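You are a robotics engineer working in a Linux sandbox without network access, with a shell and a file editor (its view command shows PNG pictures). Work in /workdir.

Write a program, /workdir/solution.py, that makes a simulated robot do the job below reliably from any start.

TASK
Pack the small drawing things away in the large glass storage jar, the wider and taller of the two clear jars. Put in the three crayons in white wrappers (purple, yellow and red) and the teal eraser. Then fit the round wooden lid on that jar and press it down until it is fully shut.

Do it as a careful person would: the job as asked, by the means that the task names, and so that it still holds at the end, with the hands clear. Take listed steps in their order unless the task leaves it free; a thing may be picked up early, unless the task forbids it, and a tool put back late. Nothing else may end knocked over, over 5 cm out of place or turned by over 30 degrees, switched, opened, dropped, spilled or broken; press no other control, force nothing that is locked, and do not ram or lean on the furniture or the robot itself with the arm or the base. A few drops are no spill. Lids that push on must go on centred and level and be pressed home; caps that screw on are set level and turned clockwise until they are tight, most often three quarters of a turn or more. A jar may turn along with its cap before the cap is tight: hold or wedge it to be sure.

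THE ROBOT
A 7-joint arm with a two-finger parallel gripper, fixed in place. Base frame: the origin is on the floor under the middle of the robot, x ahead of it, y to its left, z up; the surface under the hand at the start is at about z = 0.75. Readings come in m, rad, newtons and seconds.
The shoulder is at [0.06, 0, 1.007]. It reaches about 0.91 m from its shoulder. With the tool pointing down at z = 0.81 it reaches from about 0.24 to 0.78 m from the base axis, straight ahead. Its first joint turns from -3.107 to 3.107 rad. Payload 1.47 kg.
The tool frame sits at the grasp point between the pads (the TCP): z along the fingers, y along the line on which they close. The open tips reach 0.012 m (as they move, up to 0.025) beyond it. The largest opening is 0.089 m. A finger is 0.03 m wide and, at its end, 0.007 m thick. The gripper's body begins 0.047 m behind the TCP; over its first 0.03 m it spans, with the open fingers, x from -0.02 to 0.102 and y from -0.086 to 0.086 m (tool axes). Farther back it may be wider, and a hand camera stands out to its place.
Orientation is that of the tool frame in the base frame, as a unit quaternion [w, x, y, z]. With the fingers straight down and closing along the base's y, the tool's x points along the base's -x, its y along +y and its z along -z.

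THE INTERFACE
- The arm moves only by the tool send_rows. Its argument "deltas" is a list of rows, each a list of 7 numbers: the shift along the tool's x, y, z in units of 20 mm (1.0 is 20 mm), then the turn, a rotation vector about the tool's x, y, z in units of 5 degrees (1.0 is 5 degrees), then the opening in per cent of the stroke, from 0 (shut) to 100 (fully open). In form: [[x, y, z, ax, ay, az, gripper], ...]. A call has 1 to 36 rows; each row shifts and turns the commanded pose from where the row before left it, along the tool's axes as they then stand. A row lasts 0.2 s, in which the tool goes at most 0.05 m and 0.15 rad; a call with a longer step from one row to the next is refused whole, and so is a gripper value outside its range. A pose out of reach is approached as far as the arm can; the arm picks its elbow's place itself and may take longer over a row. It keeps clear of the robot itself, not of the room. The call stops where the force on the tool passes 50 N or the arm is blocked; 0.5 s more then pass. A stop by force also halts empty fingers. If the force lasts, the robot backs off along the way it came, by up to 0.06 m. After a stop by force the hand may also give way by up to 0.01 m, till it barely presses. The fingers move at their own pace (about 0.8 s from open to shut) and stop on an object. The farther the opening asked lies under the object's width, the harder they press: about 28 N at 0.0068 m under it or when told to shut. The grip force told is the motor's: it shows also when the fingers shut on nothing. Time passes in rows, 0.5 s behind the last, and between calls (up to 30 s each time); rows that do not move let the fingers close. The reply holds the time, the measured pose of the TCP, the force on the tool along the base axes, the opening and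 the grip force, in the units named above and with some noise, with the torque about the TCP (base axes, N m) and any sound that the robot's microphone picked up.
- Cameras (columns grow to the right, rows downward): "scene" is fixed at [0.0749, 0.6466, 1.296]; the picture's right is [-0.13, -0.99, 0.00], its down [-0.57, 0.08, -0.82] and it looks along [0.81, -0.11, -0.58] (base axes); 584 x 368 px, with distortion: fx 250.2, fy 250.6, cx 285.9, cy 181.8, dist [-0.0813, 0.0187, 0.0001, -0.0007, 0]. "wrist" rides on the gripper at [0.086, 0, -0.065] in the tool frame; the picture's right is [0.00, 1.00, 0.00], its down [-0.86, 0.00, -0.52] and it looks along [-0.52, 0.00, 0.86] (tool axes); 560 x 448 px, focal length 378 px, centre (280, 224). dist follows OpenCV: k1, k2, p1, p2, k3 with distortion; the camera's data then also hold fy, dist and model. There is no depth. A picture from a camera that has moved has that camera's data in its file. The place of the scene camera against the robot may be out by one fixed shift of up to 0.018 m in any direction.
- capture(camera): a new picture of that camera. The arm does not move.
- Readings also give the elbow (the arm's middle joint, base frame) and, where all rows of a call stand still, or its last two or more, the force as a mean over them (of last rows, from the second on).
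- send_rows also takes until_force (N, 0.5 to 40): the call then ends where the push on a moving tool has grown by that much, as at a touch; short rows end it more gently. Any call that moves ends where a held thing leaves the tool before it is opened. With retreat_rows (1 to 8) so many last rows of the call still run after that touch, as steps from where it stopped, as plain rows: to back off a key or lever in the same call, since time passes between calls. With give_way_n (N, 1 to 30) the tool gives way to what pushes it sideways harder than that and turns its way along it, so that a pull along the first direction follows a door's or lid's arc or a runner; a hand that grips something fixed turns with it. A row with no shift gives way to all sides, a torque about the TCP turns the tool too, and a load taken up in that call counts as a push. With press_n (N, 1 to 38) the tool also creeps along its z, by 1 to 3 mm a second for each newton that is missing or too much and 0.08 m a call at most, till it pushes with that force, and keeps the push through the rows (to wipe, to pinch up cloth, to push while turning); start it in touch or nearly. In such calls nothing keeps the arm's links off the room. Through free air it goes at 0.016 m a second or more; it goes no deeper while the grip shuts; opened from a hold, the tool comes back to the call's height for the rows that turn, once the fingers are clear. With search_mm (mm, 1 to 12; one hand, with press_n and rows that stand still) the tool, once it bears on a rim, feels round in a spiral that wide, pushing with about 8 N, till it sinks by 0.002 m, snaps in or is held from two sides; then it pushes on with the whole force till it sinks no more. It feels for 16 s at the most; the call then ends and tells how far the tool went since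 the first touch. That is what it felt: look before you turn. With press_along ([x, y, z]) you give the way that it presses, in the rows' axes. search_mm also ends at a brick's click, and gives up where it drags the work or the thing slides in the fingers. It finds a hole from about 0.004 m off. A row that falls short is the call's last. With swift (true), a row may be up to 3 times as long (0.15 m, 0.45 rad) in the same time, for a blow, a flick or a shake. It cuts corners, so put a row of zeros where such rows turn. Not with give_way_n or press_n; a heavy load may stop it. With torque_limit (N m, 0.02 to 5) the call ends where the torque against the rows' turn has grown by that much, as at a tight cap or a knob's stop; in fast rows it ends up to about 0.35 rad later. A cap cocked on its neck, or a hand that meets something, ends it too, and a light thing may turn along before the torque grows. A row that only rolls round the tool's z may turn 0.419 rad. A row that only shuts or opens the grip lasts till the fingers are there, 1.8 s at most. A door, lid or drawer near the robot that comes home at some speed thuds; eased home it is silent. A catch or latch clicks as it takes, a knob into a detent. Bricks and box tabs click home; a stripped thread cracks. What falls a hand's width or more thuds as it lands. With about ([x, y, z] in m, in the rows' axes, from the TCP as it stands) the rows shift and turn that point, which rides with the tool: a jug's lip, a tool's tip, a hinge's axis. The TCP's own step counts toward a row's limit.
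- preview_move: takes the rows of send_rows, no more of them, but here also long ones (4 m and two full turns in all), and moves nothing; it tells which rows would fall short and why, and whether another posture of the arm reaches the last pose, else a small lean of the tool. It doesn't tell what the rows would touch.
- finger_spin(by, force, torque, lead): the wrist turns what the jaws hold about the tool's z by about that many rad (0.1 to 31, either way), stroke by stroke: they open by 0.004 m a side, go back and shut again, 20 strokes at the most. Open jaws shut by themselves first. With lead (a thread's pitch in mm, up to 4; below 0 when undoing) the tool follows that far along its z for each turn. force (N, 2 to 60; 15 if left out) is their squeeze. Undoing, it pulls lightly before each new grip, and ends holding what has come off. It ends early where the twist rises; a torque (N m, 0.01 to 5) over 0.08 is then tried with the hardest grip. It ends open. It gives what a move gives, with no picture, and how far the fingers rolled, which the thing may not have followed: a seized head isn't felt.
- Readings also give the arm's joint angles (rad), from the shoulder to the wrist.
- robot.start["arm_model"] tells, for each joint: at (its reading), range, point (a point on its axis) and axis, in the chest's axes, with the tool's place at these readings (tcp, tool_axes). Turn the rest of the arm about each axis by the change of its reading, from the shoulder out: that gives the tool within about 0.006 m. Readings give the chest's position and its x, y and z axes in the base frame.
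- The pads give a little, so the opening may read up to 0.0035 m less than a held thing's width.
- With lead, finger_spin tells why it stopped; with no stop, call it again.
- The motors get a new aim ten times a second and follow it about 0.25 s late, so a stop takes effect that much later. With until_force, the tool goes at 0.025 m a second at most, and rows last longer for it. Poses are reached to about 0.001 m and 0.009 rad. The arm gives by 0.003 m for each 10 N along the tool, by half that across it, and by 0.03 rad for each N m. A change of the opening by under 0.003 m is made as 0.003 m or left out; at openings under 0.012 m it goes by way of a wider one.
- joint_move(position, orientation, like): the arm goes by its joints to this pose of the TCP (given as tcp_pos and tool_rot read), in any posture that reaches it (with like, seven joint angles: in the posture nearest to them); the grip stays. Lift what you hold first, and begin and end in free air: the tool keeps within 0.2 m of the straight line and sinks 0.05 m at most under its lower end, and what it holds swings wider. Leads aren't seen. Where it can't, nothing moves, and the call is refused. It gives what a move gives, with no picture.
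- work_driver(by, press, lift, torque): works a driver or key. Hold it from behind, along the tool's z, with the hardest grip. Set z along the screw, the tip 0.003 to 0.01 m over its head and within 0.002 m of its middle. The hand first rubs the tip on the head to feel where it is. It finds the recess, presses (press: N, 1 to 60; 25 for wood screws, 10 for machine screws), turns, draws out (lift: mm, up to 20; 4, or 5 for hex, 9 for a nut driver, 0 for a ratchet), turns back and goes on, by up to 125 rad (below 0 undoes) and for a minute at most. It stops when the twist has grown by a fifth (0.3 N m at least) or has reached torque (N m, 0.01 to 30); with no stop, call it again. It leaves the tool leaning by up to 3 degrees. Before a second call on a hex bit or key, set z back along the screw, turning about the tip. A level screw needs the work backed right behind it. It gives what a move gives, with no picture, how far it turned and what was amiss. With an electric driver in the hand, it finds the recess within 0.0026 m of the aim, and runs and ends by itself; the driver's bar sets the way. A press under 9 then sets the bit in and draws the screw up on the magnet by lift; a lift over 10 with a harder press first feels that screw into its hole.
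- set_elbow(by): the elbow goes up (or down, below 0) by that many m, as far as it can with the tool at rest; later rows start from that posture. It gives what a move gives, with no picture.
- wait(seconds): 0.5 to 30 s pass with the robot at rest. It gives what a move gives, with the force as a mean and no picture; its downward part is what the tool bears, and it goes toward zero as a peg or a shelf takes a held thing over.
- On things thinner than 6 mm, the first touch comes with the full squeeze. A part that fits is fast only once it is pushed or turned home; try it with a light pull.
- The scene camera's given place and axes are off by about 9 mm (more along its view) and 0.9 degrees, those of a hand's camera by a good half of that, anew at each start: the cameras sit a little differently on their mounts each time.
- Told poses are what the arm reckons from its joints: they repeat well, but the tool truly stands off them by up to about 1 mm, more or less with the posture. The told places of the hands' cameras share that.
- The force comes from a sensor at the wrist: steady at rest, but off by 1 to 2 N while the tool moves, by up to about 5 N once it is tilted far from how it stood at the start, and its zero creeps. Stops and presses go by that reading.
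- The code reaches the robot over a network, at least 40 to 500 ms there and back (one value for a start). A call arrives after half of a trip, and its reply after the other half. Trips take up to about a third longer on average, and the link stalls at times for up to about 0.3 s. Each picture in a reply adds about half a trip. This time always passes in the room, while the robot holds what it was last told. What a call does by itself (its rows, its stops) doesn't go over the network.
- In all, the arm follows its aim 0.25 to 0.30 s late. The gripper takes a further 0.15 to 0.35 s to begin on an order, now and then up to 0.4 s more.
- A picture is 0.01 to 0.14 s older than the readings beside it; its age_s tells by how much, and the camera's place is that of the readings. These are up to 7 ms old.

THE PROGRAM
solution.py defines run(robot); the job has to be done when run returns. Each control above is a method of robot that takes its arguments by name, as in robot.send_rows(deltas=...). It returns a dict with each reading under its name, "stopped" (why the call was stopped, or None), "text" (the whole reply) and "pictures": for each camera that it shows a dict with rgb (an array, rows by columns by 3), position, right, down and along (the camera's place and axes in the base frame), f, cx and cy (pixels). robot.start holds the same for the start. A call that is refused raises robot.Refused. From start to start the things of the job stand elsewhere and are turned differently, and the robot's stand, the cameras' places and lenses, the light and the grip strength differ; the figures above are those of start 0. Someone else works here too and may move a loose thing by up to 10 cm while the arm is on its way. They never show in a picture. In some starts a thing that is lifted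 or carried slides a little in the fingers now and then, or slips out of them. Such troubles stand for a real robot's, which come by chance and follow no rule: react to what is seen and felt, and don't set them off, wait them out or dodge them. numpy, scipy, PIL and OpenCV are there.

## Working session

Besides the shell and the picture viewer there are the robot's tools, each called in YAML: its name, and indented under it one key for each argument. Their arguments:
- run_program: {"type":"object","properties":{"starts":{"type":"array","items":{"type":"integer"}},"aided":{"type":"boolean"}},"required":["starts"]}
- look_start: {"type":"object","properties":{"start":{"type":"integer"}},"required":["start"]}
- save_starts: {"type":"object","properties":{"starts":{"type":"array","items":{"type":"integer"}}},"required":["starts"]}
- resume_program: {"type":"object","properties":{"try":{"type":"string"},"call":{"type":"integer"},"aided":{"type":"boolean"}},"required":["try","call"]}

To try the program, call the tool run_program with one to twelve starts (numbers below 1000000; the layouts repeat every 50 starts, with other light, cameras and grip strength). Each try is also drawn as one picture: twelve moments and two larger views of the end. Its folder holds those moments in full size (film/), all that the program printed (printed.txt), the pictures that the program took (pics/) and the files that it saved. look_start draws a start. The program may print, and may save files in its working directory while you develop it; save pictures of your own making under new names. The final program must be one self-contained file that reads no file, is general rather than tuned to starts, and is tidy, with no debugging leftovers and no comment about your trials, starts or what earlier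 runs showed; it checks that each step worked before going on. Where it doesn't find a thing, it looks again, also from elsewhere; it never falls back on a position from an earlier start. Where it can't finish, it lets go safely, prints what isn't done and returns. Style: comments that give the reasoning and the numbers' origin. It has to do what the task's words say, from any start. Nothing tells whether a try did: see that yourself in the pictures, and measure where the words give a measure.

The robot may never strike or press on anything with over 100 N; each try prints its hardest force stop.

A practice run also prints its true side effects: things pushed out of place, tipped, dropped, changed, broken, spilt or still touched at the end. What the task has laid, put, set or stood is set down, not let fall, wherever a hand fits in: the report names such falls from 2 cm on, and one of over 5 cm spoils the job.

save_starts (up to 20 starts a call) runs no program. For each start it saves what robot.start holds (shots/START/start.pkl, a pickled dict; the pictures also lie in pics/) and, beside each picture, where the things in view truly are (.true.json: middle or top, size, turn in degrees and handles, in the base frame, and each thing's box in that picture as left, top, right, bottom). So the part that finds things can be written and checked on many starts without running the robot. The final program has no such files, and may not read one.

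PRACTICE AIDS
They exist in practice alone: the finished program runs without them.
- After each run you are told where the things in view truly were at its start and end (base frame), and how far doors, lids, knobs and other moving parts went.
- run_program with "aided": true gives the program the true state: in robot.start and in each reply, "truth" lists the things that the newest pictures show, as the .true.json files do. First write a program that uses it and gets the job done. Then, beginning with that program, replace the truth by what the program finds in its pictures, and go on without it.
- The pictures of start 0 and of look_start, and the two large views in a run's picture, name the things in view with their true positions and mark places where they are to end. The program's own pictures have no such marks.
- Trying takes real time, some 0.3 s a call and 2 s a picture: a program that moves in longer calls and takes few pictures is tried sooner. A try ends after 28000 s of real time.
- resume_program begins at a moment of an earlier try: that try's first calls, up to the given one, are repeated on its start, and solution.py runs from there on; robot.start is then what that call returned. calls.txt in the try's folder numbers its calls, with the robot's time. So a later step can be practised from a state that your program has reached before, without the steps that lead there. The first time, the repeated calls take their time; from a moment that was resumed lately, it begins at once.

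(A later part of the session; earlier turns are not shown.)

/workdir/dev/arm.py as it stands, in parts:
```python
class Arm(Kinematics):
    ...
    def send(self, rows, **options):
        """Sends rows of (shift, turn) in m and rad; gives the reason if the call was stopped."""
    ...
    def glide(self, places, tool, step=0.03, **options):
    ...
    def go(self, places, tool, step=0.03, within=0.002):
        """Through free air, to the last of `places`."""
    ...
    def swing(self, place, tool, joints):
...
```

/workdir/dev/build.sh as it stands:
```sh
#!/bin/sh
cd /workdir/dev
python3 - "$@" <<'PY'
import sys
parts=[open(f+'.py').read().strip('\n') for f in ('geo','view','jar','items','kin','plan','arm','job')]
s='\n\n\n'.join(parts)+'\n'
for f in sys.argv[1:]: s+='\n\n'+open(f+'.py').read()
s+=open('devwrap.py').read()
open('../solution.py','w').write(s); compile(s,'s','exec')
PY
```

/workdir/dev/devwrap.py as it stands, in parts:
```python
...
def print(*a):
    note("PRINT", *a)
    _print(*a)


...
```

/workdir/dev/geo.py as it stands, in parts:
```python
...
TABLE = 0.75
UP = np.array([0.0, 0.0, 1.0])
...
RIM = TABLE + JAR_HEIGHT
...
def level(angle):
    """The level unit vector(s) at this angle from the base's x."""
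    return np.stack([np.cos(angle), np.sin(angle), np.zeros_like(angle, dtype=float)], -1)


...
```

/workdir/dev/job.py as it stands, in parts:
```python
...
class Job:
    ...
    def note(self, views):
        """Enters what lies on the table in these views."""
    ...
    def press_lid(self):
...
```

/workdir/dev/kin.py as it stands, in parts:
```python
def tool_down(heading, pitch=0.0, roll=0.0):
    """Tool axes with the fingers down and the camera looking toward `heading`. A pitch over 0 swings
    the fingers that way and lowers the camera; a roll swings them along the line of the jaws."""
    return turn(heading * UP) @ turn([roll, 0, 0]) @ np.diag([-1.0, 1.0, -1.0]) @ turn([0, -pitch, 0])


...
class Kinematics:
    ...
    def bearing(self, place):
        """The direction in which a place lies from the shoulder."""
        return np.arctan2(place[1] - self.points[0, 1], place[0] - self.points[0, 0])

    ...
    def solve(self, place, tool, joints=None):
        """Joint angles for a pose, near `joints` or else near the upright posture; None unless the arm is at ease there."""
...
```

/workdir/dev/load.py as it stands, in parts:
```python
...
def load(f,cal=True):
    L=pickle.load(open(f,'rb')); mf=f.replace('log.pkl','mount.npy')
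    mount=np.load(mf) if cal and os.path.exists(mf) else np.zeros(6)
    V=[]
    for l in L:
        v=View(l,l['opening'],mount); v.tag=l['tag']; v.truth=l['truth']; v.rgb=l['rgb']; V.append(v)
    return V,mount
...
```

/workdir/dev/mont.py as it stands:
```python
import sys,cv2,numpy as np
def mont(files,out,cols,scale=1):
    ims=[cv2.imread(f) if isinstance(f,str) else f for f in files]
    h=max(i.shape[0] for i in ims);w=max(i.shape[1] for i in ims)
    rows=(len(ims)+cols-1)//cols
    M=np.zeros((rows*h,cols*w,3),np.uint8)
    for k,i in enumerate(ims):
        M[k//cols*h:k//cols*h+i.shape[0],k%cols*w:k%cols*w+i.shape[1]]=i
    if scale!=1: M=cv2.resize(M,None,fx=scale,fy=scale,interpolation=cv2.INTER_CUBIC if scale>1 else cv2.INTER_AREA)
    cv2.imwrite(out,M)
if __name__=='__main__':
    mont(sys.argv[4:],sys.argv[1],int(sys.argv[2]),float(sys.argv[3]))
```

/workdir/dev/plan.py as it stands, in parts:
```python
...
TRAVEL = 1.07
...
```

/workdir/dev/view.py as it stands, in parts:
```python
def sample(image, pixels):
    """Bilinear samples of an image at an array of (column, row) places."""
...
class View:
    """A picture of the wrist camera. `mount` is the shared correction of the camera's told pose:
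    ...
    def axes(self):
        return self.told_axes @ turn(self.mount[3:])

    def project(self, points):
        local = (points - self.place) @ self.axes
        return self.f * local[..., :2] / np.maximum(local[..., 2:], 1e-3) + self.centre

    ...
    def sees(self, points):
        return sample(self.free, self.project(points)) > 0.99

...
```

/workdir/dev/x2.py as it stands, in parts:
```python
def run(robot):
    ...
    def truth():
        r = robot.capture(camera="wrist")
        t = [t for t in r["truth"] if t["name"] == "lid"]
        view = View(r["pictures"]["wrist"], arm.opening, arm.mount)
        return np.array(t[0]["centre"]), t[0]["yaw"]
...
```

```bash
cd /workdir; cat > dev/lidlog.py <<'E'
import pickle,sys,re,numpy as np
np.set_printoptions(suppress=True,precision=1,linewidth=200)
from scipy.spatial.transform import Rotation as R
for run in sys.argv[1:]:
    L=pickle.load(open(f'runs/{run}/log.pkl','rb'))
    print(run)
    for line in open(f'runs/{run}/notes.txt'):
        m=re.match(r'\[(\d+)\] lid grip ([\d.]+) ([\d.]+) ([\d.]+)$',line.strip())
        if not m: continue
        i=int(m[1]); h=float(m[2])
        def lid(j):
            t=[t for t in L[j][2].get('truth',[]) if t['name']=='lid']
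            return t[0] if t else None
        s=''
        for j in (i-4,i-2,i-1):
            t=lid(j); r=L[j][2]
            if t and 'tcp_pos' in r:
                d=np.array(t['centre'])-r['tcp_pos']; a=np.radians(h)
                s+=' | rel %.1f off %.1f %.1f op %.1f/%.0f'%((h-t['yaw'])%22.5,1000*(d[0]*np.cos(a)+d[1]*np.sin(a)),1000*(-d[0]*np.sin(a)+d[1]*np.cos(a)),r['opening']*1000,r['grasp_force'])
        print(i,h,s,L[i-2][2]['wrist_force'],L[i-1][2]['wrist_force'])
E
python3 dev/lidlog.py 016_start14 016_start15 016_start16 016_start17 016_start18 016_start19 016_start20 016_start21
```

```text
016_start14
248 72.0  | rel 4.5 off 52.7 -2.0 op 88.8/0 | rel 5.5 off 36.1 -0.4 op 88.8/0 | rel 8.5 off 39.4 -0.3 op 86.0/0 [0.3, -0.1, -0.5] [0.5, 0.0, -0.6]
262 64.0  | rel 0.5 off 53.0 -1.4 op 88.8/0 | rel 22.0 off 36.8 -0.5 op 88.8/0 | rel 22.0 off 42.7 -1.0 op 85.6/0 [0.3, -0.2, -0.6] [0.5, -0.1, -0.6]
276 56.0  | rel 14.0 off 52.6 -1.2 op 88.4/0 | rel 14.0 off 36.0 -1.4 op 88.8/0 | rel 13.0 off 36.5 -0.6 op 88.0/18 [0.5, -0.2, -0.6] [0.2, 0.1, 0.0]
016_start15
151 72.0  | rel 4.5 off 51.9 1.6 op 88.4/0 | rel 5.5 off 36.2 0.2 op 88.4/0 | rel 11.5 off 42.5 0.2 op 83.2/2 [-0.1, -0.1, 0.3] [0.2, -0.2, 0.6]
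165 80.0  | rel 19.5 off 52.0 0.9 op 88.8/0 | rel 19.5 off 36.1 -0.1 op 88.8/0 | rel 20.5 off 41.0 0.7 op 86.0/0 [-0.1, -0.1, 0.3] [-0.2, -0.3, 0.2]
180 64.0  | rel 4.5 off 51.6 0.9 op 88.8/0 | rel 5.5 off 36.1 0.6 op 88.8/0 | rel 7.5 off 38.5 0.6 op 86.4/1 [-0.1, -0.2, 0.1] [-0.3, 0.1, 0.3]
194 56.0  | rel 22.0 off 51.7 -0.2 op 88.8/0 | rel 0.5 off 36.6 0.5 op 88.8/0 | rel 22.0 off 38.1 0.5 op 86.0/0 [-0.5, 0.1, -0.1] [-0.3, -0.7, 0.1]
208 88.0  | rel 9.0 off 52.2 0.9 op 88.8/0 | rel 10.0 off 36.0 -0.1 op 88.8/0 | rel 12.0 off 44.2 0.5 op 84.0/0 [-0.4, 0.0, 0.0] [0.0, -0.1, 0.1]
226 96.0  | rel 20.0 off 51.6 0.4 op 88.8/0 | rel 20.0 off 36.7 0.3 op 88.8/0 | rel 21.0 off 45.9 0.5 op 86.4/0 [-0.2, -0.2, 0.2] [0.2, -0.1, 0.3]
246 104.0  | rel 6.5 off 52.9 1.2 op 88.8/0 | rel 7.5 off 36.0 0.4 op 88.8/0 | rel 11.5 off 42.2 0.1 op 83.6/4 [0.0, -0.3, 0.0] [0.2, -0.4, 1.2]
262 112.0  | rel 19.5 off 52.5 0.2 op 88.8/0 | rel 19.5 off 36.8 -0.6 op 89.2/0 | rel 0.0 off 41.7 0.7 op 85.6/0 [0.8, -1.4, 0.1] [-0.3, 0.1, 0.2]
016_start16
129 64.0  | rel 19.0 off 52.1 0.4 op 88.7/0 | rel 20.0 off 36.4 -0.7 op 88.7/0 | rel 21.0 off 38.6 -0.6 op 86.1/0 [-0.2, 0.2, -0.1] [-0.1, 0.3, 0.0]
143 328.0  | rel 15.0 off 54.0 0.6 op 88.7/0 | rel 15.0 off 36.3 -0.4 op 88.7/0 | rel 13.0 off 37.7 -1.2 op 87.6/16 [0.1, 0.3, -0.2] [-0.6, 0.1, 2.2]
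163 72.0  | rel 1.5 off 51.2 -0.9 op 88.7/0 | rel 1.5 off 36.3 -0.4 op 88.7/0 | rel 0.5 off 41.5 -0.8 op 85.6/0 [0.2, 0.2, -0.5] [-0.1, 0.3, -0.5]
177 56.0  | rel 7.0 off 53.8 -1.2 op 88.7/0 | rel 7.0 off 36.1 0.3 op 88.7/0 | rel 9.0 off 36.5 -0.2 op 87.6/16 [0.0, 0.2, -0.3] [0.2, 0.1, 0.7]
016_start17
150 72.0  | rel 4.5 off 51.4 -0.1 op 88.8/0 | rel 4.5 off 35.4 0.1 op 88.8/0 | rel 1.5 off 43.3 -1.0 op 85.7/0 [-0.1, 0.1, 0.5] [0.1, 0.0, 0.6]
164 80.0  | rel 9.5 off 52.8 0.3 op 88.8/0 | rel 9.5 off 34.9 -1.0 op 88.8/0 | rel 11.5 off 45.5 -0.9 op 76.8/0 [-0.1, 0.0, 0.5] [0.1, -0.1, 0.5]
178 64.0  | rel 18.0 off 52.5 -0.7 op 88.8/0 | rel 20.0 off 36.7 -0.9 op 88.8/0 | rel 21.0 off 42.1 -0.4 op 85.7/0 [0.0, 0.2, 0.3] [0.0, 0.0, 0.3]
192 56.0  | rel 13.0 off 51.8 -0.4 op 88.8/0 | rel 13.0 off 35.6 -0.8 op 88.8/0 | rel 11.0 off 42.1 -1.3 op 86.4/0 [0.0, -0.1, 0.3] [0.0, -0.1, 0.5]
206 88.0  | rel 20.5 off 52.2 0.0 op 86.4/0 | rel 20.5 off 37.8 -1.0 op 86.4/0 | rel 20.5 off 38.1 -1.0 op 86.4/0 [0.1, -0.4, 0.2] [0.1, -0.1, 0.1]
220 96.0  | rel 6.0 off 50.9 -0.3 op 86.4/0 | rel 6.0 off 38.1 0.3 op 86.9/1 | rel 6.0 off 37.7 0.4 op 86.9/1 [-0.4, -1.6, 0.0] [-0.3, -1.2, -0.1]
235 48.0  | rel 3.0 off 51.6 0.1 op 86.4/0 | rel 3.0 off 38.5 -0.5 op 86.4/0 | rel 3.0 off 38.6 -0.5 op 86.4/0 [0.0, -0.8, 0.1] [-0.1, -0.6, 0.0]
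249 104.0  | rel 14.0 off 52.0 -0.3 op 86.4/0 | rel 15.0 off 37.5 -0.4 op 86.9/0 | rel 15.0 off 37.6 -0.4 op 86.9/0 [-0.3, -0.4, -0.1] [-0.4, -0.4, -0.1]
283 72.0  | rel 5.5 off 52.0 -0.9 op 86.4/0 | rel 5.5 off 37.7 0.2 op 86.9/1 | rel 4.5 off 38.2 -0.6 op 86.4/1 [-0.9, -0.6, 0.2] [-0.5, 0.1, 0.2]
016_start18
132 64.0  | rel 19.0 off 53.3 1.4 op 88.4/0 | rel 20.0 off 37.3 0.2 op 88.8/0 | rel 21.0 off 40.5 0.5 op 85.6/0 [-0.1, 0.0, 0.0] [0.0, 0.2, 0.0]
146 72.0  | rel 6.5 off 53.8 2.0 op 88.4/0 | rel 6.5 off 36.3 -0.2 op 88.8/0 | rel 7.5 off 37.3 0.2 op 88.4/16 [-0.1, -0.1, 0.0] [0.2, -0.2, 0.1]
016_start19
156 96.0  | rel 6.0 off 52.6 0.7 op 88.4/0 | rel 7.0 off 36.7 -0.2 op 88.8/0 | rel 9.0 off 39.0 -0.5 op 88.8/0 [0.4, -0.4, -0.4] [0.5, -0.1, -0.5]
170 104.0  | rel 17.0 off 52.3 1.2 op 88.8/0 | rel 17.0 off 36.5 0.2 op 88.8/0 | rel 13.0 off 40.5 -0.4 op 84.8/9 [0.2, 0.0, -0.6] [-0.6, -0.4, 2.0]
185 112.0  | rel 21.0 off 53.1 0.8 op 88.8/0 | rel 21.0 off 36.7 0.1 op 88.8/0 | rel 22.0 off 43.2 -0.2 op 86.0/0 [0.8, -0.2, -0.4] [0.8, -0.2, -0.3]
199 120.0  | rel 7.5 off 52.7 0.9 op 88.8/0 | rel 7.5 off 36.0 0.5 op 88.8/0 | rel 9.5 off 37.1 0.4 op 87.6/16 [0.2, 0.0, -0.2] [0.6, 0.1, 0.5]
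016_start20
298 72.0  [-0.1, -0.1, -0.1] [0.2, 0.0, -0.3]
312 336.0  [0.0, 0.0, 0.0] [-0.3, 0.3, 0.1]
326 328.0  [0.2, 0.3, 0.1] [-0.3, 0.3, 1.8]
343 64.0  [-0.1, -0.3, 0.3] [0.2, 0.0, -0.1]
357 56.0  [0.1, 0.0, -0.1] [-0.3, 0.4, 1.0]
016_start21
275 64.0  | rel 19.0 off 54.2 -0.2 op 88.8/0 | rel 20.0 off 36.5 -1.2 op 88.8/0 | rel 20.0 off 38.4 -0.2 op 86.1/1 [-0.3, -0.2, 0.1] [-0.3, -0.2, 0.0]
289 56.0  | rel 12.0 off 53.2 -0.2 op 88.8/0 | rel 12.0 off 35.3 0.3 op 88.8/0 | rel 12.0 off 35.8 -0.6 op 88.4/18 [-0.3, 0.0, 0.1] [-0.4, -0.1, 0.6]
318 320.0  | rel 15.0 off 53.5 -0.1 op 88.4/0 | rel 15.0 off 36.7 -0.2 op 88.8/0 | rel 12.0 off 40.8 -0.5 op 86.5/0 [-0.5, 0.2, 0.3] [-0.3, 0.2, -0.1]
332 328.0  | rel 20.0 off 53.2 -0.2 op 88.8/0 | rel 20.0 off 36.8 -0.9 op 88.8/0 | rel 21.0 off 43.5 -0.4 op 85.5/0 [-0.4, 0.2, 0.2] [-0.1, 0.1, 0.1]
346 48.0  | rel 11.0 off 53.3 0.2 op 88.8/0 | rel 11.0 off 35.7 -0.7 op 88.8/0 | rel 11.0 off 36.3 -0.3 op 88.4/16 [-0.1, 0.0, 0.1] [-0.4, 0.2, 0.6]
```

View /workdir/runs/018_start6/film.png

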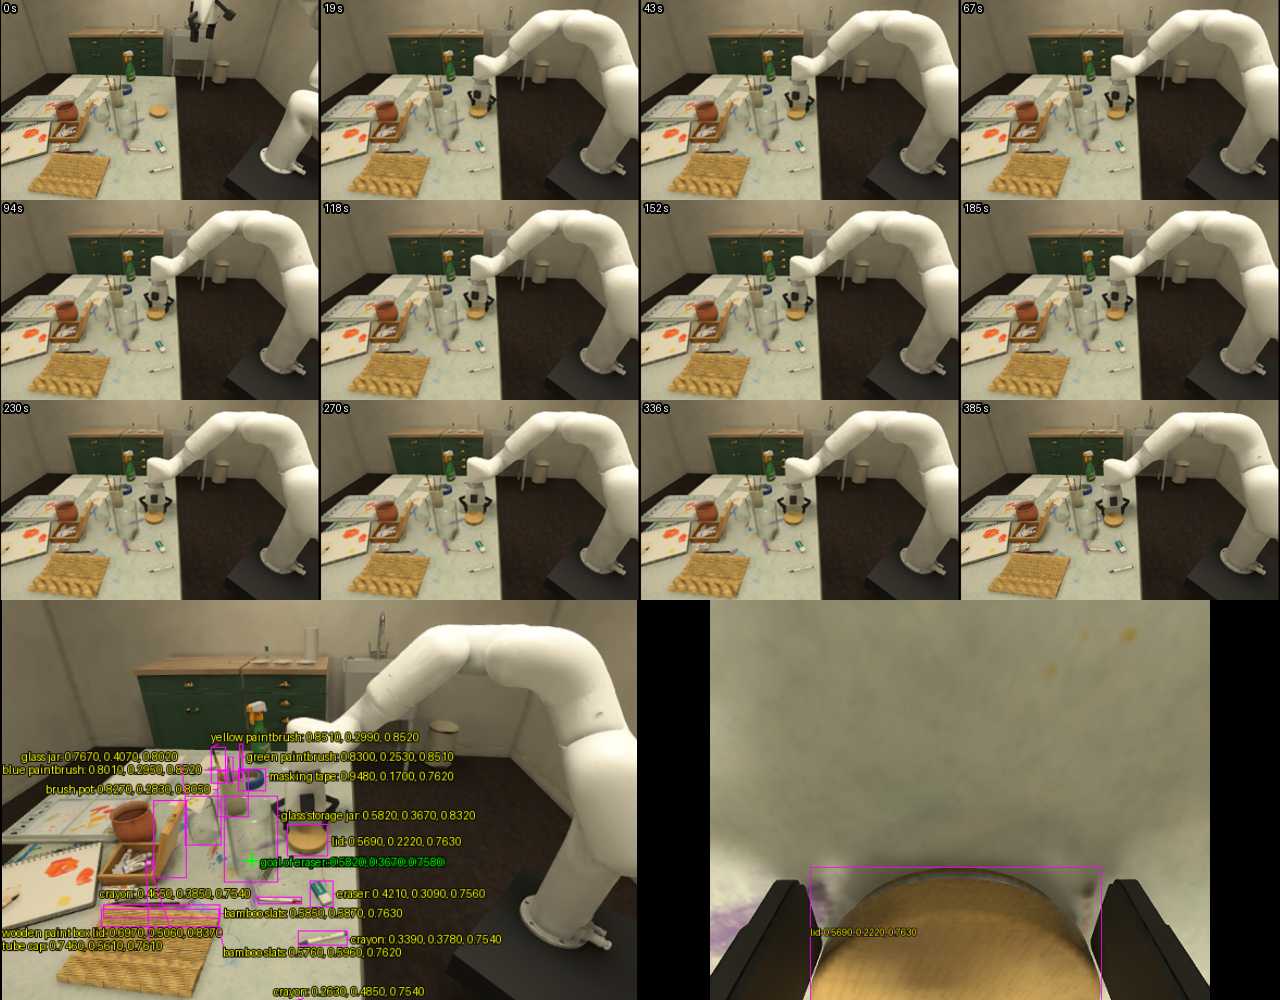

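```bash
cd /workdir; cat dev/load.py; cat > dev/t_pinch.py <<'E'
import pickle,sys
for f in ('geo','view','jar','items','kin','plan'): exec(open(f'dev/{f}.py').read())
np.set_printoptions(suppress=True,precision=2,linewidth=200)
st=pickle.load(open('shots/0/start.pkl','rb'))
K=Kinematics(st)
V=level(np.pi/4); U=level(3*np.pi/4)
def flat(heading,side,dip=0):
    z=np.cos(dip)*level(heading)-np.sin(dip)*UP
    x=side*level(heading+np.pi/2)
    return np.c_[x,np.cross(z,x),z]
rng=np.random.default_rng(0)
for edge,u in ((0.385,-0.22),(0.485,-0.32)):
  for yaw in (-30,0,30):
    for side in (1,-1):
        p=(edge-0.025)*V+u*U+0.7625*UP
        T=flat(np.pi/4+np.radians(yaw),side)
        sols=[]
        for q5 in (-2.5,-1.5,0,1.5,2.5):
          for q6 in (-1,1.3):
            for q7 in (-1.5,1.5):
              q=K.solve(p,T,np.array([K.bearing(p-0.25*T[:,2]),0.3,0,2.0,q5,q6,q7]))
              if q is not None and abs(q[2])<1 and not any(np.abs(q-s).max()<0.6 for s in sols): sols.append(q)
        print(edge,u,yaw,side,*sols,sep='\n     ')
print(K.limits)
E
python3 dev/t_pinch.py
```

```text
import pickle,glob,re,time,sys,os
for _f in ('geo','view'): exec(open(f'/workdir/dev/{_f}.py').read())
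np.set_printoptions(suppress=True,precision=4,linewidth=170)
RUNS=sorted(glob.glob('/workdir/runs/01[23]_start*/log.pkl'),key=lambda s:int(re.search(r'start(\d+)',s).group(1)))
def load(f,cal=True):
    L=pickle.load(open(f,'rb')); mf=f.replace('log.pkl','mount.npy')
    mount=np.load(mf) if cal and os.path.exists(mf) else np.zeros(6)
    V=[]
    for l in L:
        v=View(l,l['opening'],mount); v.tag=l['tag']; v.truth=l['truth']; v.rgb=l['rgb']; V.append(v)
    return V,mount
def tr(V,name):
    out={}
    for v in V:
        for t in v.truth:
            if t['name']==name: out[tuple(np.round(t['centre'],2))]=t
    return list(out.values())
def sid(f): return int(re.search(r'start(\d+)',f).group(1))
0.385
     -0.22
     -30
     1
     [ 1.6   1.86 -0.47  2.62  1.12 -1.58 -0.18]
0.385
     -0.22
     -30
     -1
     [-1.07  1.9   0.48  2.62 -1.12 -1.58  0.14]
     [ 1.6   1.86 -0.47  2.62  1.12 -1.58  2.96]
0.385
     -0.22
     0
     1
     [-0.87  1.42  0.25  2.48 -1.43 -1.36 -2.33]
     [-0.71  0.77  0.21  2.68  1.82  1.5   1.24]
0.385
     -0.22
     0
     -1
     [-0.86  1.41  0.25  2.48 -1.43 -1.36  0.82]
     [ 1.41  1.61 -0.54  2.76 -2.39  2.28 -0.38]
     [-0.72  0.77  0.21  2.68  1.82  1.5  -1.9 ]
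     [-0.11  0.77 -0.25  2.71  2.01  1.87 -1.78]
0.385
     -0.22
     30
     1
     [-0.68  1.31  0.17  2.04 -1.91 -1.35 -1.7 ]
     [ 1.03  1.85 -0.92  2.5  -2.97  2.88  2.6 ]
     [-0.64  0.78  0.17  2.38  1.31  1.45  1.59]
0.385
     -0.22
     30
     -1
     [-0.66  1.3   0.16  2.04 -1.9  -1.36  1.43]
     [ 1.03  1.85 -0.92  2.5  -2.97  2.88 -0.54]
     [-0.69  0.79  0.22  2.38  1.29  1.42 -1.54]
     [ 0.11  0.88 -0.51  2.37  1.58  1.96 -1.6 ]
0.485
     -0.32
     -30
     1
     [-0.43  0.82  0.4   2.55  2.74  1.63  1.23]
0.485
     -0.32
     -30
     -1
     [-0.41  0.82  0.38  2.55  2.75  1.64 -1.9 ]
0.485
     -0.32
     0
     1
     [-0.66  1.36  0.36  2.06 -1.27 -1.3  -1.92]
     [ 1.1   1.49 -0.89  2.45 -2.97  2.15  2.56]
     [-0.57  0.82  0.3   2.33  2.01  1.36  1.49]
     [ 0.09  0.8  -0.29  2.37  2.26  1.74  1.69]
0.485
     -0.32
     0
     -1
     [-0.65  1.36  0.35  2.06 -1.27 -1.3   1.23]
     [ 1.1   1.49 -0.89  2.45 -2.97  2.15 -0.58]
     [-0.58  0.82  0.31  2.33  2.    1.36 -1.65]
     [ 0.1   0.8  -0.29  2.37  2.26  1.74 -1.45]
0.485
     -0.32
     30
     1
     [-0.47  1.45  0.2   1.4  -1.81 -1.44 -1.25]
     [-0.52  0.93  0.22  1.96  1.4   1.44  1.85]
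0.485
     -0.32
     30
     -1
     [-0.46  1.45  0.18  1.4  -1.79 -1.45  1.89]
     [-0.59  0.94  0.29  1.97  1.36  1.38 -1.28]
     [-0.02  0.95 -0.32  1.96  1.69  1.81 -1.3 ]
[[-3.05  3.05]
 [-2.02  2.06]
 [-3.05  3.05]
 [-0.05  3.16]
 [-3.05  3.05]
 [-1.66  3.11]
 [-3.05  3.05]]
```

```bash
cd /workdir; cat > dev/x3.py <<'E'
def flat(heading, side, dip=0.0):
    z = np.cos(dip) * level(heading) - np.sin(dip) * UP
    x = side * level(heading + np.pi / 2)
    return np.c_[x, np.cross(z, x), z]

def run(robot):
    job = Job(robot); arm = job.arm
    def truth(tag):
        r = robot.capture(camera="wrist")
        robot.capture(camera="scene")
        T = {t["name"]: t for t in r["truth"]}
        note(tag, arm.place, arm.opening, arm.now["grasp_force"], arm.now["wrist_force"], arm.now["joint angles"], [(n, T[n]["centre"], T[n]["tilt"]) for n in ("lid", "glass storage jar") if n in T])
        return T
    T = {t["name"]: t for t in robot.start["truth"]}
    lid, jar = np.array(T["lid"]["centre"]), np.array(T["glass storage jar"]["centre"])
    V = level(np.pi / 4)
    edge = lid @ V - 0.105
    h = np.pi / 4 + np.pi
    tool = tool_down(h)
    p = np.r_[lid[:2], TRAVEL] + 0.062 * V
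    arm.swing(p, tool, arm.solve(p, tool))
    arm.grip(0.07)
    truth("above")
    arm.go([np.r_[p[:2], TABLE + 0.026]], tool)
    goal = lid - (0.105 - 0.022) * V
    arm.glide([np.r_[goal[:2], TABLE + 0.026] + 0.0505 * V], tool, 0.005)
    T = truth("pushed")
    arm.glide([arm.place + 0.005 * V, arm.place + 0.005 * V + 0.15 * UP], tool)
    T = truth("over")
    lid = np.array(T["lid"]["centre"])
    h = np.pi / 4 + np.radians(10)
    side = 1
    tool = flat(h, side)
    grip = np.r_[lid[:2], TABLE + 0.013] - (0.0455 - 0.015 + 0.024) * level(h)
    back = grip - 0.05 * level(h)
    high = back + 0.2 * UP
    q = arm.solve(high, tool, np.array([-0.6, 0.3, 0.2, 2.4, 1.7, 1.4, 1.5 * side]))
    note(q)
    arm.swing(high, tool, q)
    truth("flat high")
    arm.grip(0.05)
    arm.go([back], tool, 0.02)
    truth("back")
    arm.glide([grip], tool, 0.004, until_force=4)
    truth("at")
    arm.grip(0.015)
    truth("gripped")
    arm.glide([grip + 0.01 * UP, grip + 0.03 * UP + 0.03 * level(h), grip + 0.25 * UP + 0.03 * level(h)], tool, 0.015)
    truth("lifted")
    h2 = arm.bearing(jar) + np.radians(55)
    dip = np.radians(18)
    tool = flat(h2, side, dip)
    # the lid's frame in the tool: its middle 0.0545 ahead of the TCP
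    hinge_local = (0.0545 + 0.0465) * tool[:, 2] + 0.0025 * side * -tool[:, 1] * np.sign(tool[2, 1]) * side
    hinge = np.r_[jar[:2], RIM] + 0.0475 * level(h2)
    place = hinge - hinge_local
    note("place", place, hinge_local)
    q = arm.solve(place + 0.12 * UP, tool, np.array(arm.now["joint angles"]))
    note(q)
    arm.glide([place + 0.12 * UP], tool, 0.02)
    truth("over jar")
    arm.go([place + 0.025 * UP], tool, 0.015)
    truth("near jar")
    stopped = arm.glide([place - 0.003 * UP], tool, 0.002, until_force=2)
    truth("down")
    note(arm.place - place)
    up = tool[:, 1] * np.sign(tool[2, 1])
    arm.jaws = 100 * 0.030 / 0.089
    arm.glide([arm.place + 0.002 * up], tool)
    arm.send(np.zeros((3, 6)))
    truth("opened")
    for k in range(3):
        arm.glide([arm.place - 0.008 * level(h2)], tool, 0.002)
        truth("drawn")
    arm.glide([arm.place - 0.02 * level(h2), arm.place - 0.02 * level(h2) + 0.1 * UP], tool)
    truth("away")
    job.jar = np.r_[jar[:2], TABLE]
    job.press_lid()
    truth("end")
E
sh dev/build.sh x3
```

```text
(no output)
```

run_program:
  starts: [6]
  aided: true

```text
start 6: the program ran to its end; ended at 77 s after 69 calls; force stops 0; side effects: none; picture: runs/019_start6/film.png
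truly, at the start (base frame, m): crayon middle [0.339, 0.378, 0.754], turned 63.0 degrees; glass storage jar middle [0.582, 0.367, 0.832], turned 81.0 degrees; crayon middle [0.263, 0.485, 0.754], turned -125.0 degrees; crayon middle [0.465, 0.385, 0.754], turned -136.0 degrees; eraser middle [0.421, 0.309, 0.756], turned 165.0 degrees; lid middle [0.608, 0.156, 0.763], turned 135.0 degrees
truly, at the end (base frame, m): crayon middle [0.339, 0.378, 0.754], turned 63.0 degrees; glass storage jar middle [0.582, 0.367, 0.832], turned 81.0 degrees; crayon middle [0.263, 0.485, 0.754], turned -125.0 degrees; crayon middle [0.465, 0.385, 0.754], turned -136.0 degrees; eraser middle [0.421, 0.309, 0.756], turned 165.0 degrees; lid middle [0.582, 0.367, 0.917], turned 161.0 degrees; wooden paint box lid middle [0.697, 0.506, 0.837], turned to 112.0 degrees (shut 0.0, open 112.0); blue paintbrush middle [0.801, 0.295, 0.852], turned -5.0 degrees; glass jar middle [0.767, 0.407, 0.802], turned 135.0 degrees; green paintbrush middle [0.83, 0.253, 0.851], turned -126.0 degrees; yellow paintbrush middle [0.851, 0.299, 0.852], turned 115.0 degrees; bamboo slats middle [0.585, 0.587, 0.763], turned to 100.2 degrees (shut 100.0, open 0.0); brush pot middle [0.827, 0.283, 0.805], turned 135.0 degrees; bamboo slats middle [0.588, 0.585, 0.756], turned to 57.9 degrees (shut 58.0, open 0.0); bamboo slats middle [0.576, 0.596, 0.762], turned to 47.8 degrees (shut 48.0, open 0.0); bamboo slats middle [0.573, 0.599, 0.751], turned to -0.0 degrees (shut 30.0, open 0.0)
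truly, parts that move: wooden paint box lid turns from 0 (shut) to 112 (open) degrees: 112 at the start, 112 to 112 on the way, 112 at the end; water mist bottle trigger turns from 0 (shut) to 20 (open) degrees: -0 at the start, -0 to -0 on the way, -0 at the end; bamboo slats turns from 100 (shut) to 0 (open) degrees: 100.2 at the start, 100.2 to 100.2 on the way, 100.2 at the end; bamboo slats turns from 100 (shut) to 0 (open) degrees: 100.2 at the start, 100.2 to 100.2 on the way, 100.2 at the end; bamboo slats turns from 48 (shut) to 0 (open) degrees: 47.8 at the start, 47.8 to 47.8 on the way, 47.8 at the end; bamboo slats turns from 30 (shut) to 0 (open) degrees: -0 at the start, -0 to -0 on the way, -0 at the end; brass hook turns from 0 (shut) to 80 (open) degrees: 80 at the start, 80 to 80 on the way, 80 at the end; bamboo slats turns from 58 (shut) to 0 (open) degrees: 57.9 at the start, 57.9 to 57.9 on the way, 57.9 at the end
```

```bash
cd /workdir; cat runs/019*/notes.txt; ls runs/019*/pics | head -50
```

```text
[5] above [0.6517 0.2001 1.0697] 0.0700 0.1000 [-0.1, 0.2, 0.3] [0.325, 0.616, 0.003, 0.887, -0.003, 1.639, -0.459] [('lid', [0.608, 0.156, 0.763], 0), ('glass storage jar', [0.582, 0.367, 0.832], 0)]
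[9] pushed [0.5846 0.1323 0.7754] 0.0700 0.1000 [0.1, -0.1, 0.1] [0.236, 0.504, 0.012, 1.95, -0.01, 0.686, -0.531] [('lid', [0.549, 0.097, 0.763], 0), ('glass storage jar', [0.582, 0.367, 0.832], 0)]
[12] over [0.5873 0.1355 0.9258] 0.0700 0.200 [0.1, 0.1, 0.0] [0.227, 0.281, 0.026, 1.806, -0.003, 1.052, -0.534] [('lid', [0.549, 0.097, 0.763], 0), ('glass storage jar', [0.582, 0.367, 0.832], 0)]
[12] [-0.7143  0.0883  0.1326  2.558   1.5905  1.5467  2.0665]
[16] flat high [0.4896 0.0109 0.9632] 0.0700 0.0000 [0.2, -0.3, -0.3] [-0.679, 0.089, 0.096, 2.555, 1.59, 1.55, 2.073] [('lid', [0.549, 0.097, 0.763], 0), ('glass storage jar', [0.582, 0.367, 0.832], 0)]
[20] back [0.4894 0.0115 0.7627] 0.0502 0.1000 [-0.2, -0.4, -0.7] [-0.656, 0.791, 0.068, 2.297, 1.569, 1.524, 1.627] [('lid', [0.549, 0.097, 0.763], 0), ('glass storage jar', [0.582, 0.367, 0.832], 0)]
[23] at [0.5176 0.0519 0.7627] 0.0502 0.0000 [-0.1, -0.6, -0.3] [-0.59, 0.801, 0.141, 2.281, 1.684, 1.463, 1.625] [('lid', [0.549, 0.097, 0.763], 0), ('glass storage jar', [0.582, 0.367, 0.832], 0)]
[26] gripped [0.5177 0.0521 0.7626] 0.0251 26.200 [-0.4, -0.6, -0.2] [-0.59, 0.801, 0.141, 2.281, 1.684, 1.463, 1.625] [('lid', [0.549, 0.097, 0.763], 0), ('glass storage jar', [0.582, 0.367, 0.832], 0)]
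[29] lifted [0.5336 0.077  1.0139] 0.0251 26.000 [0.1, -0.2, -0.8] [-0.576, -0.031, 0.25, 2.525, 1.805, 1.41, 2.192] [('lid', [0.565, 0.122, 1.014], 0), ('glass storage jar', [0.582, 0.367, 0.832], 0)]
[29] place [0.5821 0.3192 0.9476] [-0.0001  0.0953 -0.0336]
[29] [-0.2744  0.3024  0.5566  1.8264  1.265   1.1214  2.7186]
[32] over jar [0.5838 0.3191 1.0668] 0.0251 26.400 [-0.1, 0.1, -0.3] [-0.262, 0.304, 0.543, 1.824, 1.269, 1.119, 2.723] [('lid', [0.584, 0.372, 1.05], 18), ('glass storage jar', [0.582, 0.367, 0.832], 0)]
[35] near jar [0.582  0.3193 0.9733] 0.0251 26.500 [0.1, -0.3, -0.7] [-0.234, 0.447, 0.527, 1.885, 1.299, 1.045, 2.524] [('lid', [0.581, 0.372, 0.956], 18), ('glass storage jar', [0.582, 0.367, 0.832], 0)]
[36]    stopped: stopped in row 15: the force on the tool changed by as much as was asked; the commanded po
[38] down [0.5824 0.3199 0.9472] 0.0251 26.300 [-0.1, -0.2, 0.6] [-0.227, 0.501, 0.522, 1.89, 1.314, 1.026, 2.456] [('lid', [0.582, 0.373, 0.931], 17), ('glass storage jar', [0.582, 0.367, 0.832], 0)]
[38] [ 0.0003  0.0007 -0.0004]
[42] opened [0.5815 0.3204 0.949 ] 0.0304 0.300 [0.5, -0.4, 0.1] [-0.222, 0.485, 0.522, 1.897, 1.312, 1.014, 2.473] [('lid', [0.582, 0.372, 0.93], 17), ('glass storage jar', [0.582, 0.367, 0.832], 0)]
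[45] drawn [0.582  0.3121 0.9494] 0.0304 0.1000 [0.0, -0.4, -0.1] [-0.237, 0.489, 0.515, 1.897, 1.306, 1.044, 2.464] [('lid', [0.582, 0.372, 0.929], 16), ('glass storage jar', [0.582, 0.367, 0.832], 0)]
[48] drawn [0.5818 0.3045 0.9489] 0.0304 0.1000 [-0.1, -0.4, -0.3] [-0.248, 0.475, 0.51, 1.911, 1.307, 1.045, 2.457] [('lid', [0.582, 0.37, 0.923], 8), ('glass storage jar', [0.582, 0.367, 0.832], 0)]
[51] drawn [0.5817 0.2964 0.9487] 0.0304 0.0000 [0.2, -0.3, -0.2] [-0.258, 0.473, 0.501, 1.909, 1.285, 1.066, 2.468] [('lid', [0.582, 0.37, 0.918], 0), ('glass storage jar', [0.582, 0.367, 0.832], 0)]
[54] away [0.5817 0.2763 1.049 ] 0.0304 0.0000 [0.3, 0.0, -0.1] [-0.312, 0.295, 0.49, 1.869, 1.258, 1.208, 2.655] [('lid', [0.582, 0.37, 0.918], 0), ('glass storage jar', [0.582, 0.367, 0.832], 0)]
[61]    stopped: stopped in row 15: the force on the tool changed by as much as was asked; the commanded po
[61] touch [0.0003 0.0008 0.0017] [0.1, -0.2, 1.2]
[62] press 6 [0.0006 0.0008 0.0016] [-0.7, -0.7, 5.5] chest axes: [[1.0, 0.0, 0.0001], [0.0, 1.0, 0.0001], [-0.000
[63] press 12 [0.001  0.0006 0.0013] [-0.5, -0.3, 10.8] chest axes: [[1.0, 0.0, 0.0002], [0.0, 1.0, 0.0001], [-0.000
[64]     heard: snap
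[64] press 18 [ 0.0016  0.0003 -0.0002] [-2.0, -1.9, 15.8] heard: snap
[70] end [0.5494 0.3443 1.0693] 0.0000 19.800 [0.3, -0.1, 0.3] [0.595, 0.469, 0.03, 1.117, -0.016, 1.557, 0.017] [('lid', [0.582, 0.367, 0.917], 0), ('glass storage jar', [0.582, 0.367, 0.832], 0)]
000_scene.json
000_scene.png
000_wrist.json
000_wrist.png
003_wrist.json
003_wrist.png
005_scene.json
005_scene.png
009_wrist.json
009_wrist.png
010_scene.json
010_scene.png
012_wrist.json
012_wrist.png
013_scene.json
013_scene.png
017_wrist.json
017_wrist.png
018_scene.json
018_scene.png
021_wrist.json
021_wrist.png
022_scene.json
022_scene.png
024_wrist.json
024_wrist.png
025_scene.json
025_scene.png
027_wrist.json
027_wrist.png
028_scene.json
028_scene.png
030_wrist.json
030_wrist.png
031_scene.json
031_scene.png
033_wrist.json
033_wrist.png
034_scene.json
034_scene.png
036_wrist.json
036_wrist.png
037_scene.json
037_scene.png
039_wrist.json
039_wrist.png
040_scene.json
040_scene.png
043_wrist.json
043_wrist.png
```

```bash
cd /workdir; P=runs/019_start6/pics; ls $P | grep png | tr '\n' ' '; PYTHONPATH=$PYTHONPATH:dev python3 dev/mont.py a 4 0.7 $P/009_wrist.png $P/012_wrist.png $P/017_wrist.png $P/021_wrist.png $P/024_wrist.png $P/027_wrist.png $P/030_wrist.png $P/033_wrist.png $P/036_wrist.png $P/039_wrist.png $P/049_wrist.png $P/055_wrist.png
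```

```text
000_scene.png 000_wrist.png 003_wrist.png 005_scene.png 009_wrist.png 010_scene.png 012_wrist.png 013_scene.png 017_wrist.png 018_scene.png 021_wrist.png 022_scene.png 024_wrist.png 025_scene.png 027_wrist.png 028_scene.png 030_wrist.png 031_scene.png 033_wrist.png 034_scene.png 036_wrist.png 037_scene.png 039_wrist.png 040_scene.png 043_wrist.png 044_scene.png 046_wrist.png 047_scene.png 049_wrist.png 050_scene.png 052_wrist.png 053_scene.png 055_wrist.png 056_scene.png 061_wrist.png 073_wrist.png 074_wrist.png 075_scene.png Traceback (most recent call last):
  File "/workdir/dev/mont.py", line 12, in <module>
    mont(sys.argv[4:],sys.argv[1],int(sys.argv[2]),float(sys.argv[3]))
    ~~~~^^^^^^^^^^^^^^^^^^^^^^^^^^^^^^^^^^^^^^^^^^^^^^^^^^^^^^^^^^^^^^
  File "/workdir/dev/mont.py", line 10, in mont
    cv2.imwrite(out,M)
    ~~~~~~~~~~~^^^^^^^
cv2.error: OpenCV(4.12.0) /io/opencv/modules/imgcodecs/src/loadsave.cpp:1051: error: (-2:Unspecified error) could not find a writer for the specified extension in function 'imwrite_'
```

View /workdir/v/a.png

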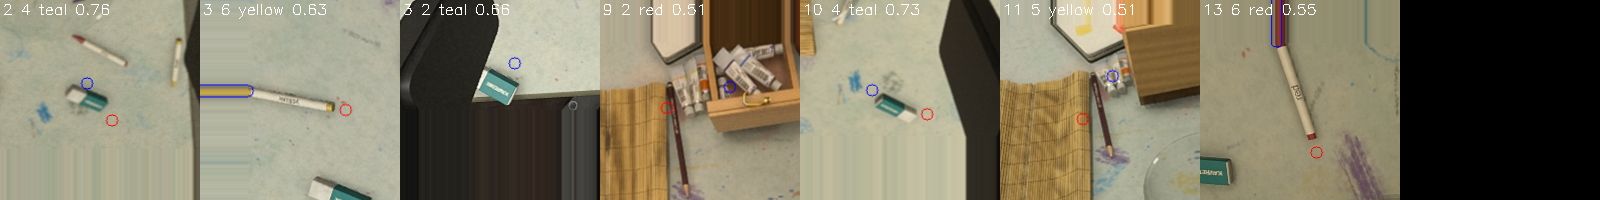

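```bash
cd /workdir; P=runs/019_start6/pics; python3 dev/mont.py v/a.png 4 0.7 $P/009_wrist.png $P/012_wrist.png $P/017_wrist.png $P/021_wrist.png $P/024_wrist.png $P/027_wrist.png $P/030_wrist.png $P/033_wrist.png $P/036_wrist.png $P/039_wrist.png $P/052_wrist.png $P/055_wrist.png
```

```text
(no output)
```

View /workdir/v/a.png

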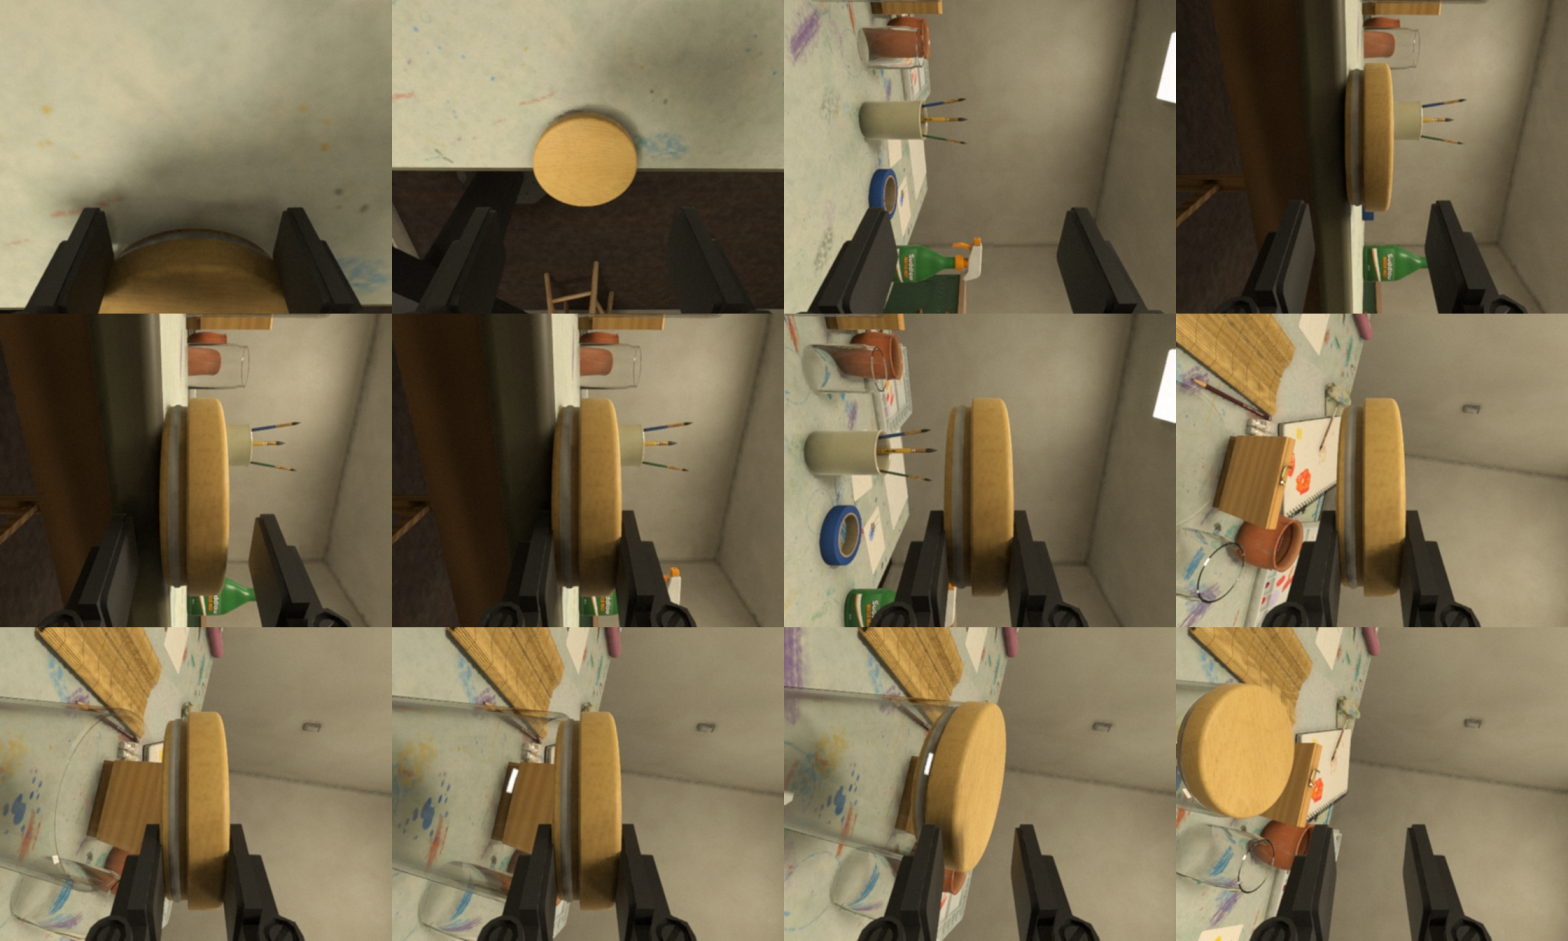

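```bash
cd /workdir; cat > dev/logs.py <<'E'
import pickle,glob,re,time,sys,os
for _f in ('geo','view','jar','items','kin','plan'): exec(open(f'/workdir/dev/{_f}.py').read())
np.set_printoptions(suppress=True,precision=4,linewidth=190)
def mount_of(run):
    m=np.zeros(6)
    for line in open(f'/workdir/runs/{run}/notes.txt'):
        if '] cal ' in line: m=np.array(line[line.rindex('[')+1:line.rindex(']')].split(),float)
    return m
def views(run,mount=None):
    """index -> View (with .truth, .rgb, .read)"""
    L=pickle.load(open(f'/workdir/runs/{run}/log.pkl','rb')); mount=mount_of(run) if mount is None else mount
    out={}; last=L[0][2]
    for i,(n,kw,r) in enumerate(L):
        if 'opening' in r: last=r
        if 'wrist' in r.get('pictures',{}):
            v=View(r['pictures']['wrist'],last['opening'],mount); v.truth=r.get('truth',[]); v.rgb=r['pictures']['wrist']['rgb']; v.read=last; v.i=i; out[i]=v
    return out
def true(v,name): return [t for t in v.truth if t['name']==name]
E
cat > /tmp/s.py <<'E'
exec(open('/workdir/dev/logs.py').read())
out=np.zeros((700,700,3),np.uint8)
ims=[]
for run in ('019_start6','016_start15'):
  Vs=views(run)
  best=sorted(Vs.values(),key=lambda v:-v.sees(np.array([[x,y,0.74] for x in np.arange(0,0.3,0.03) for y in np.arange(-0.25,0.25,0.03)])).sum()*(v.axes[2,2]<-0.5))[:2]
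  for v in best:
    x,y=np.meshgrid(np.arange(-0.1,0.6,0.001),np.arange(0.35,-0.35,-0.001))
    im=sample(v.rgb,v.project(np.stack([x,y,x*0+0.74],-1)))
    im=(255*(im/255.)**0.45).astype(np.uint8)[...,::-1].copy()
    for k in range(0,700,100): im[k+50,::4]=(0,0,255); im[::4,k]=(0,0,255)
    cv2.circle(im,(160,350),60,(0,255,0))
    ims.append(cv2.resize(im,None,fx=0.6,fy=0.6,interpolation=cv2.INTER_AREA)); print(v.place)
cv2.imwrite('/workdir/v/a.png',np.hstack(ims))
E
python3 /tmp/s.py
```

```text
[0.7124 0.2608 1.1347]
[0.62   0.393  1.1352]
[0.4369 0.2976 1.1755]
[0.5823 0.4449 1.0632]
```

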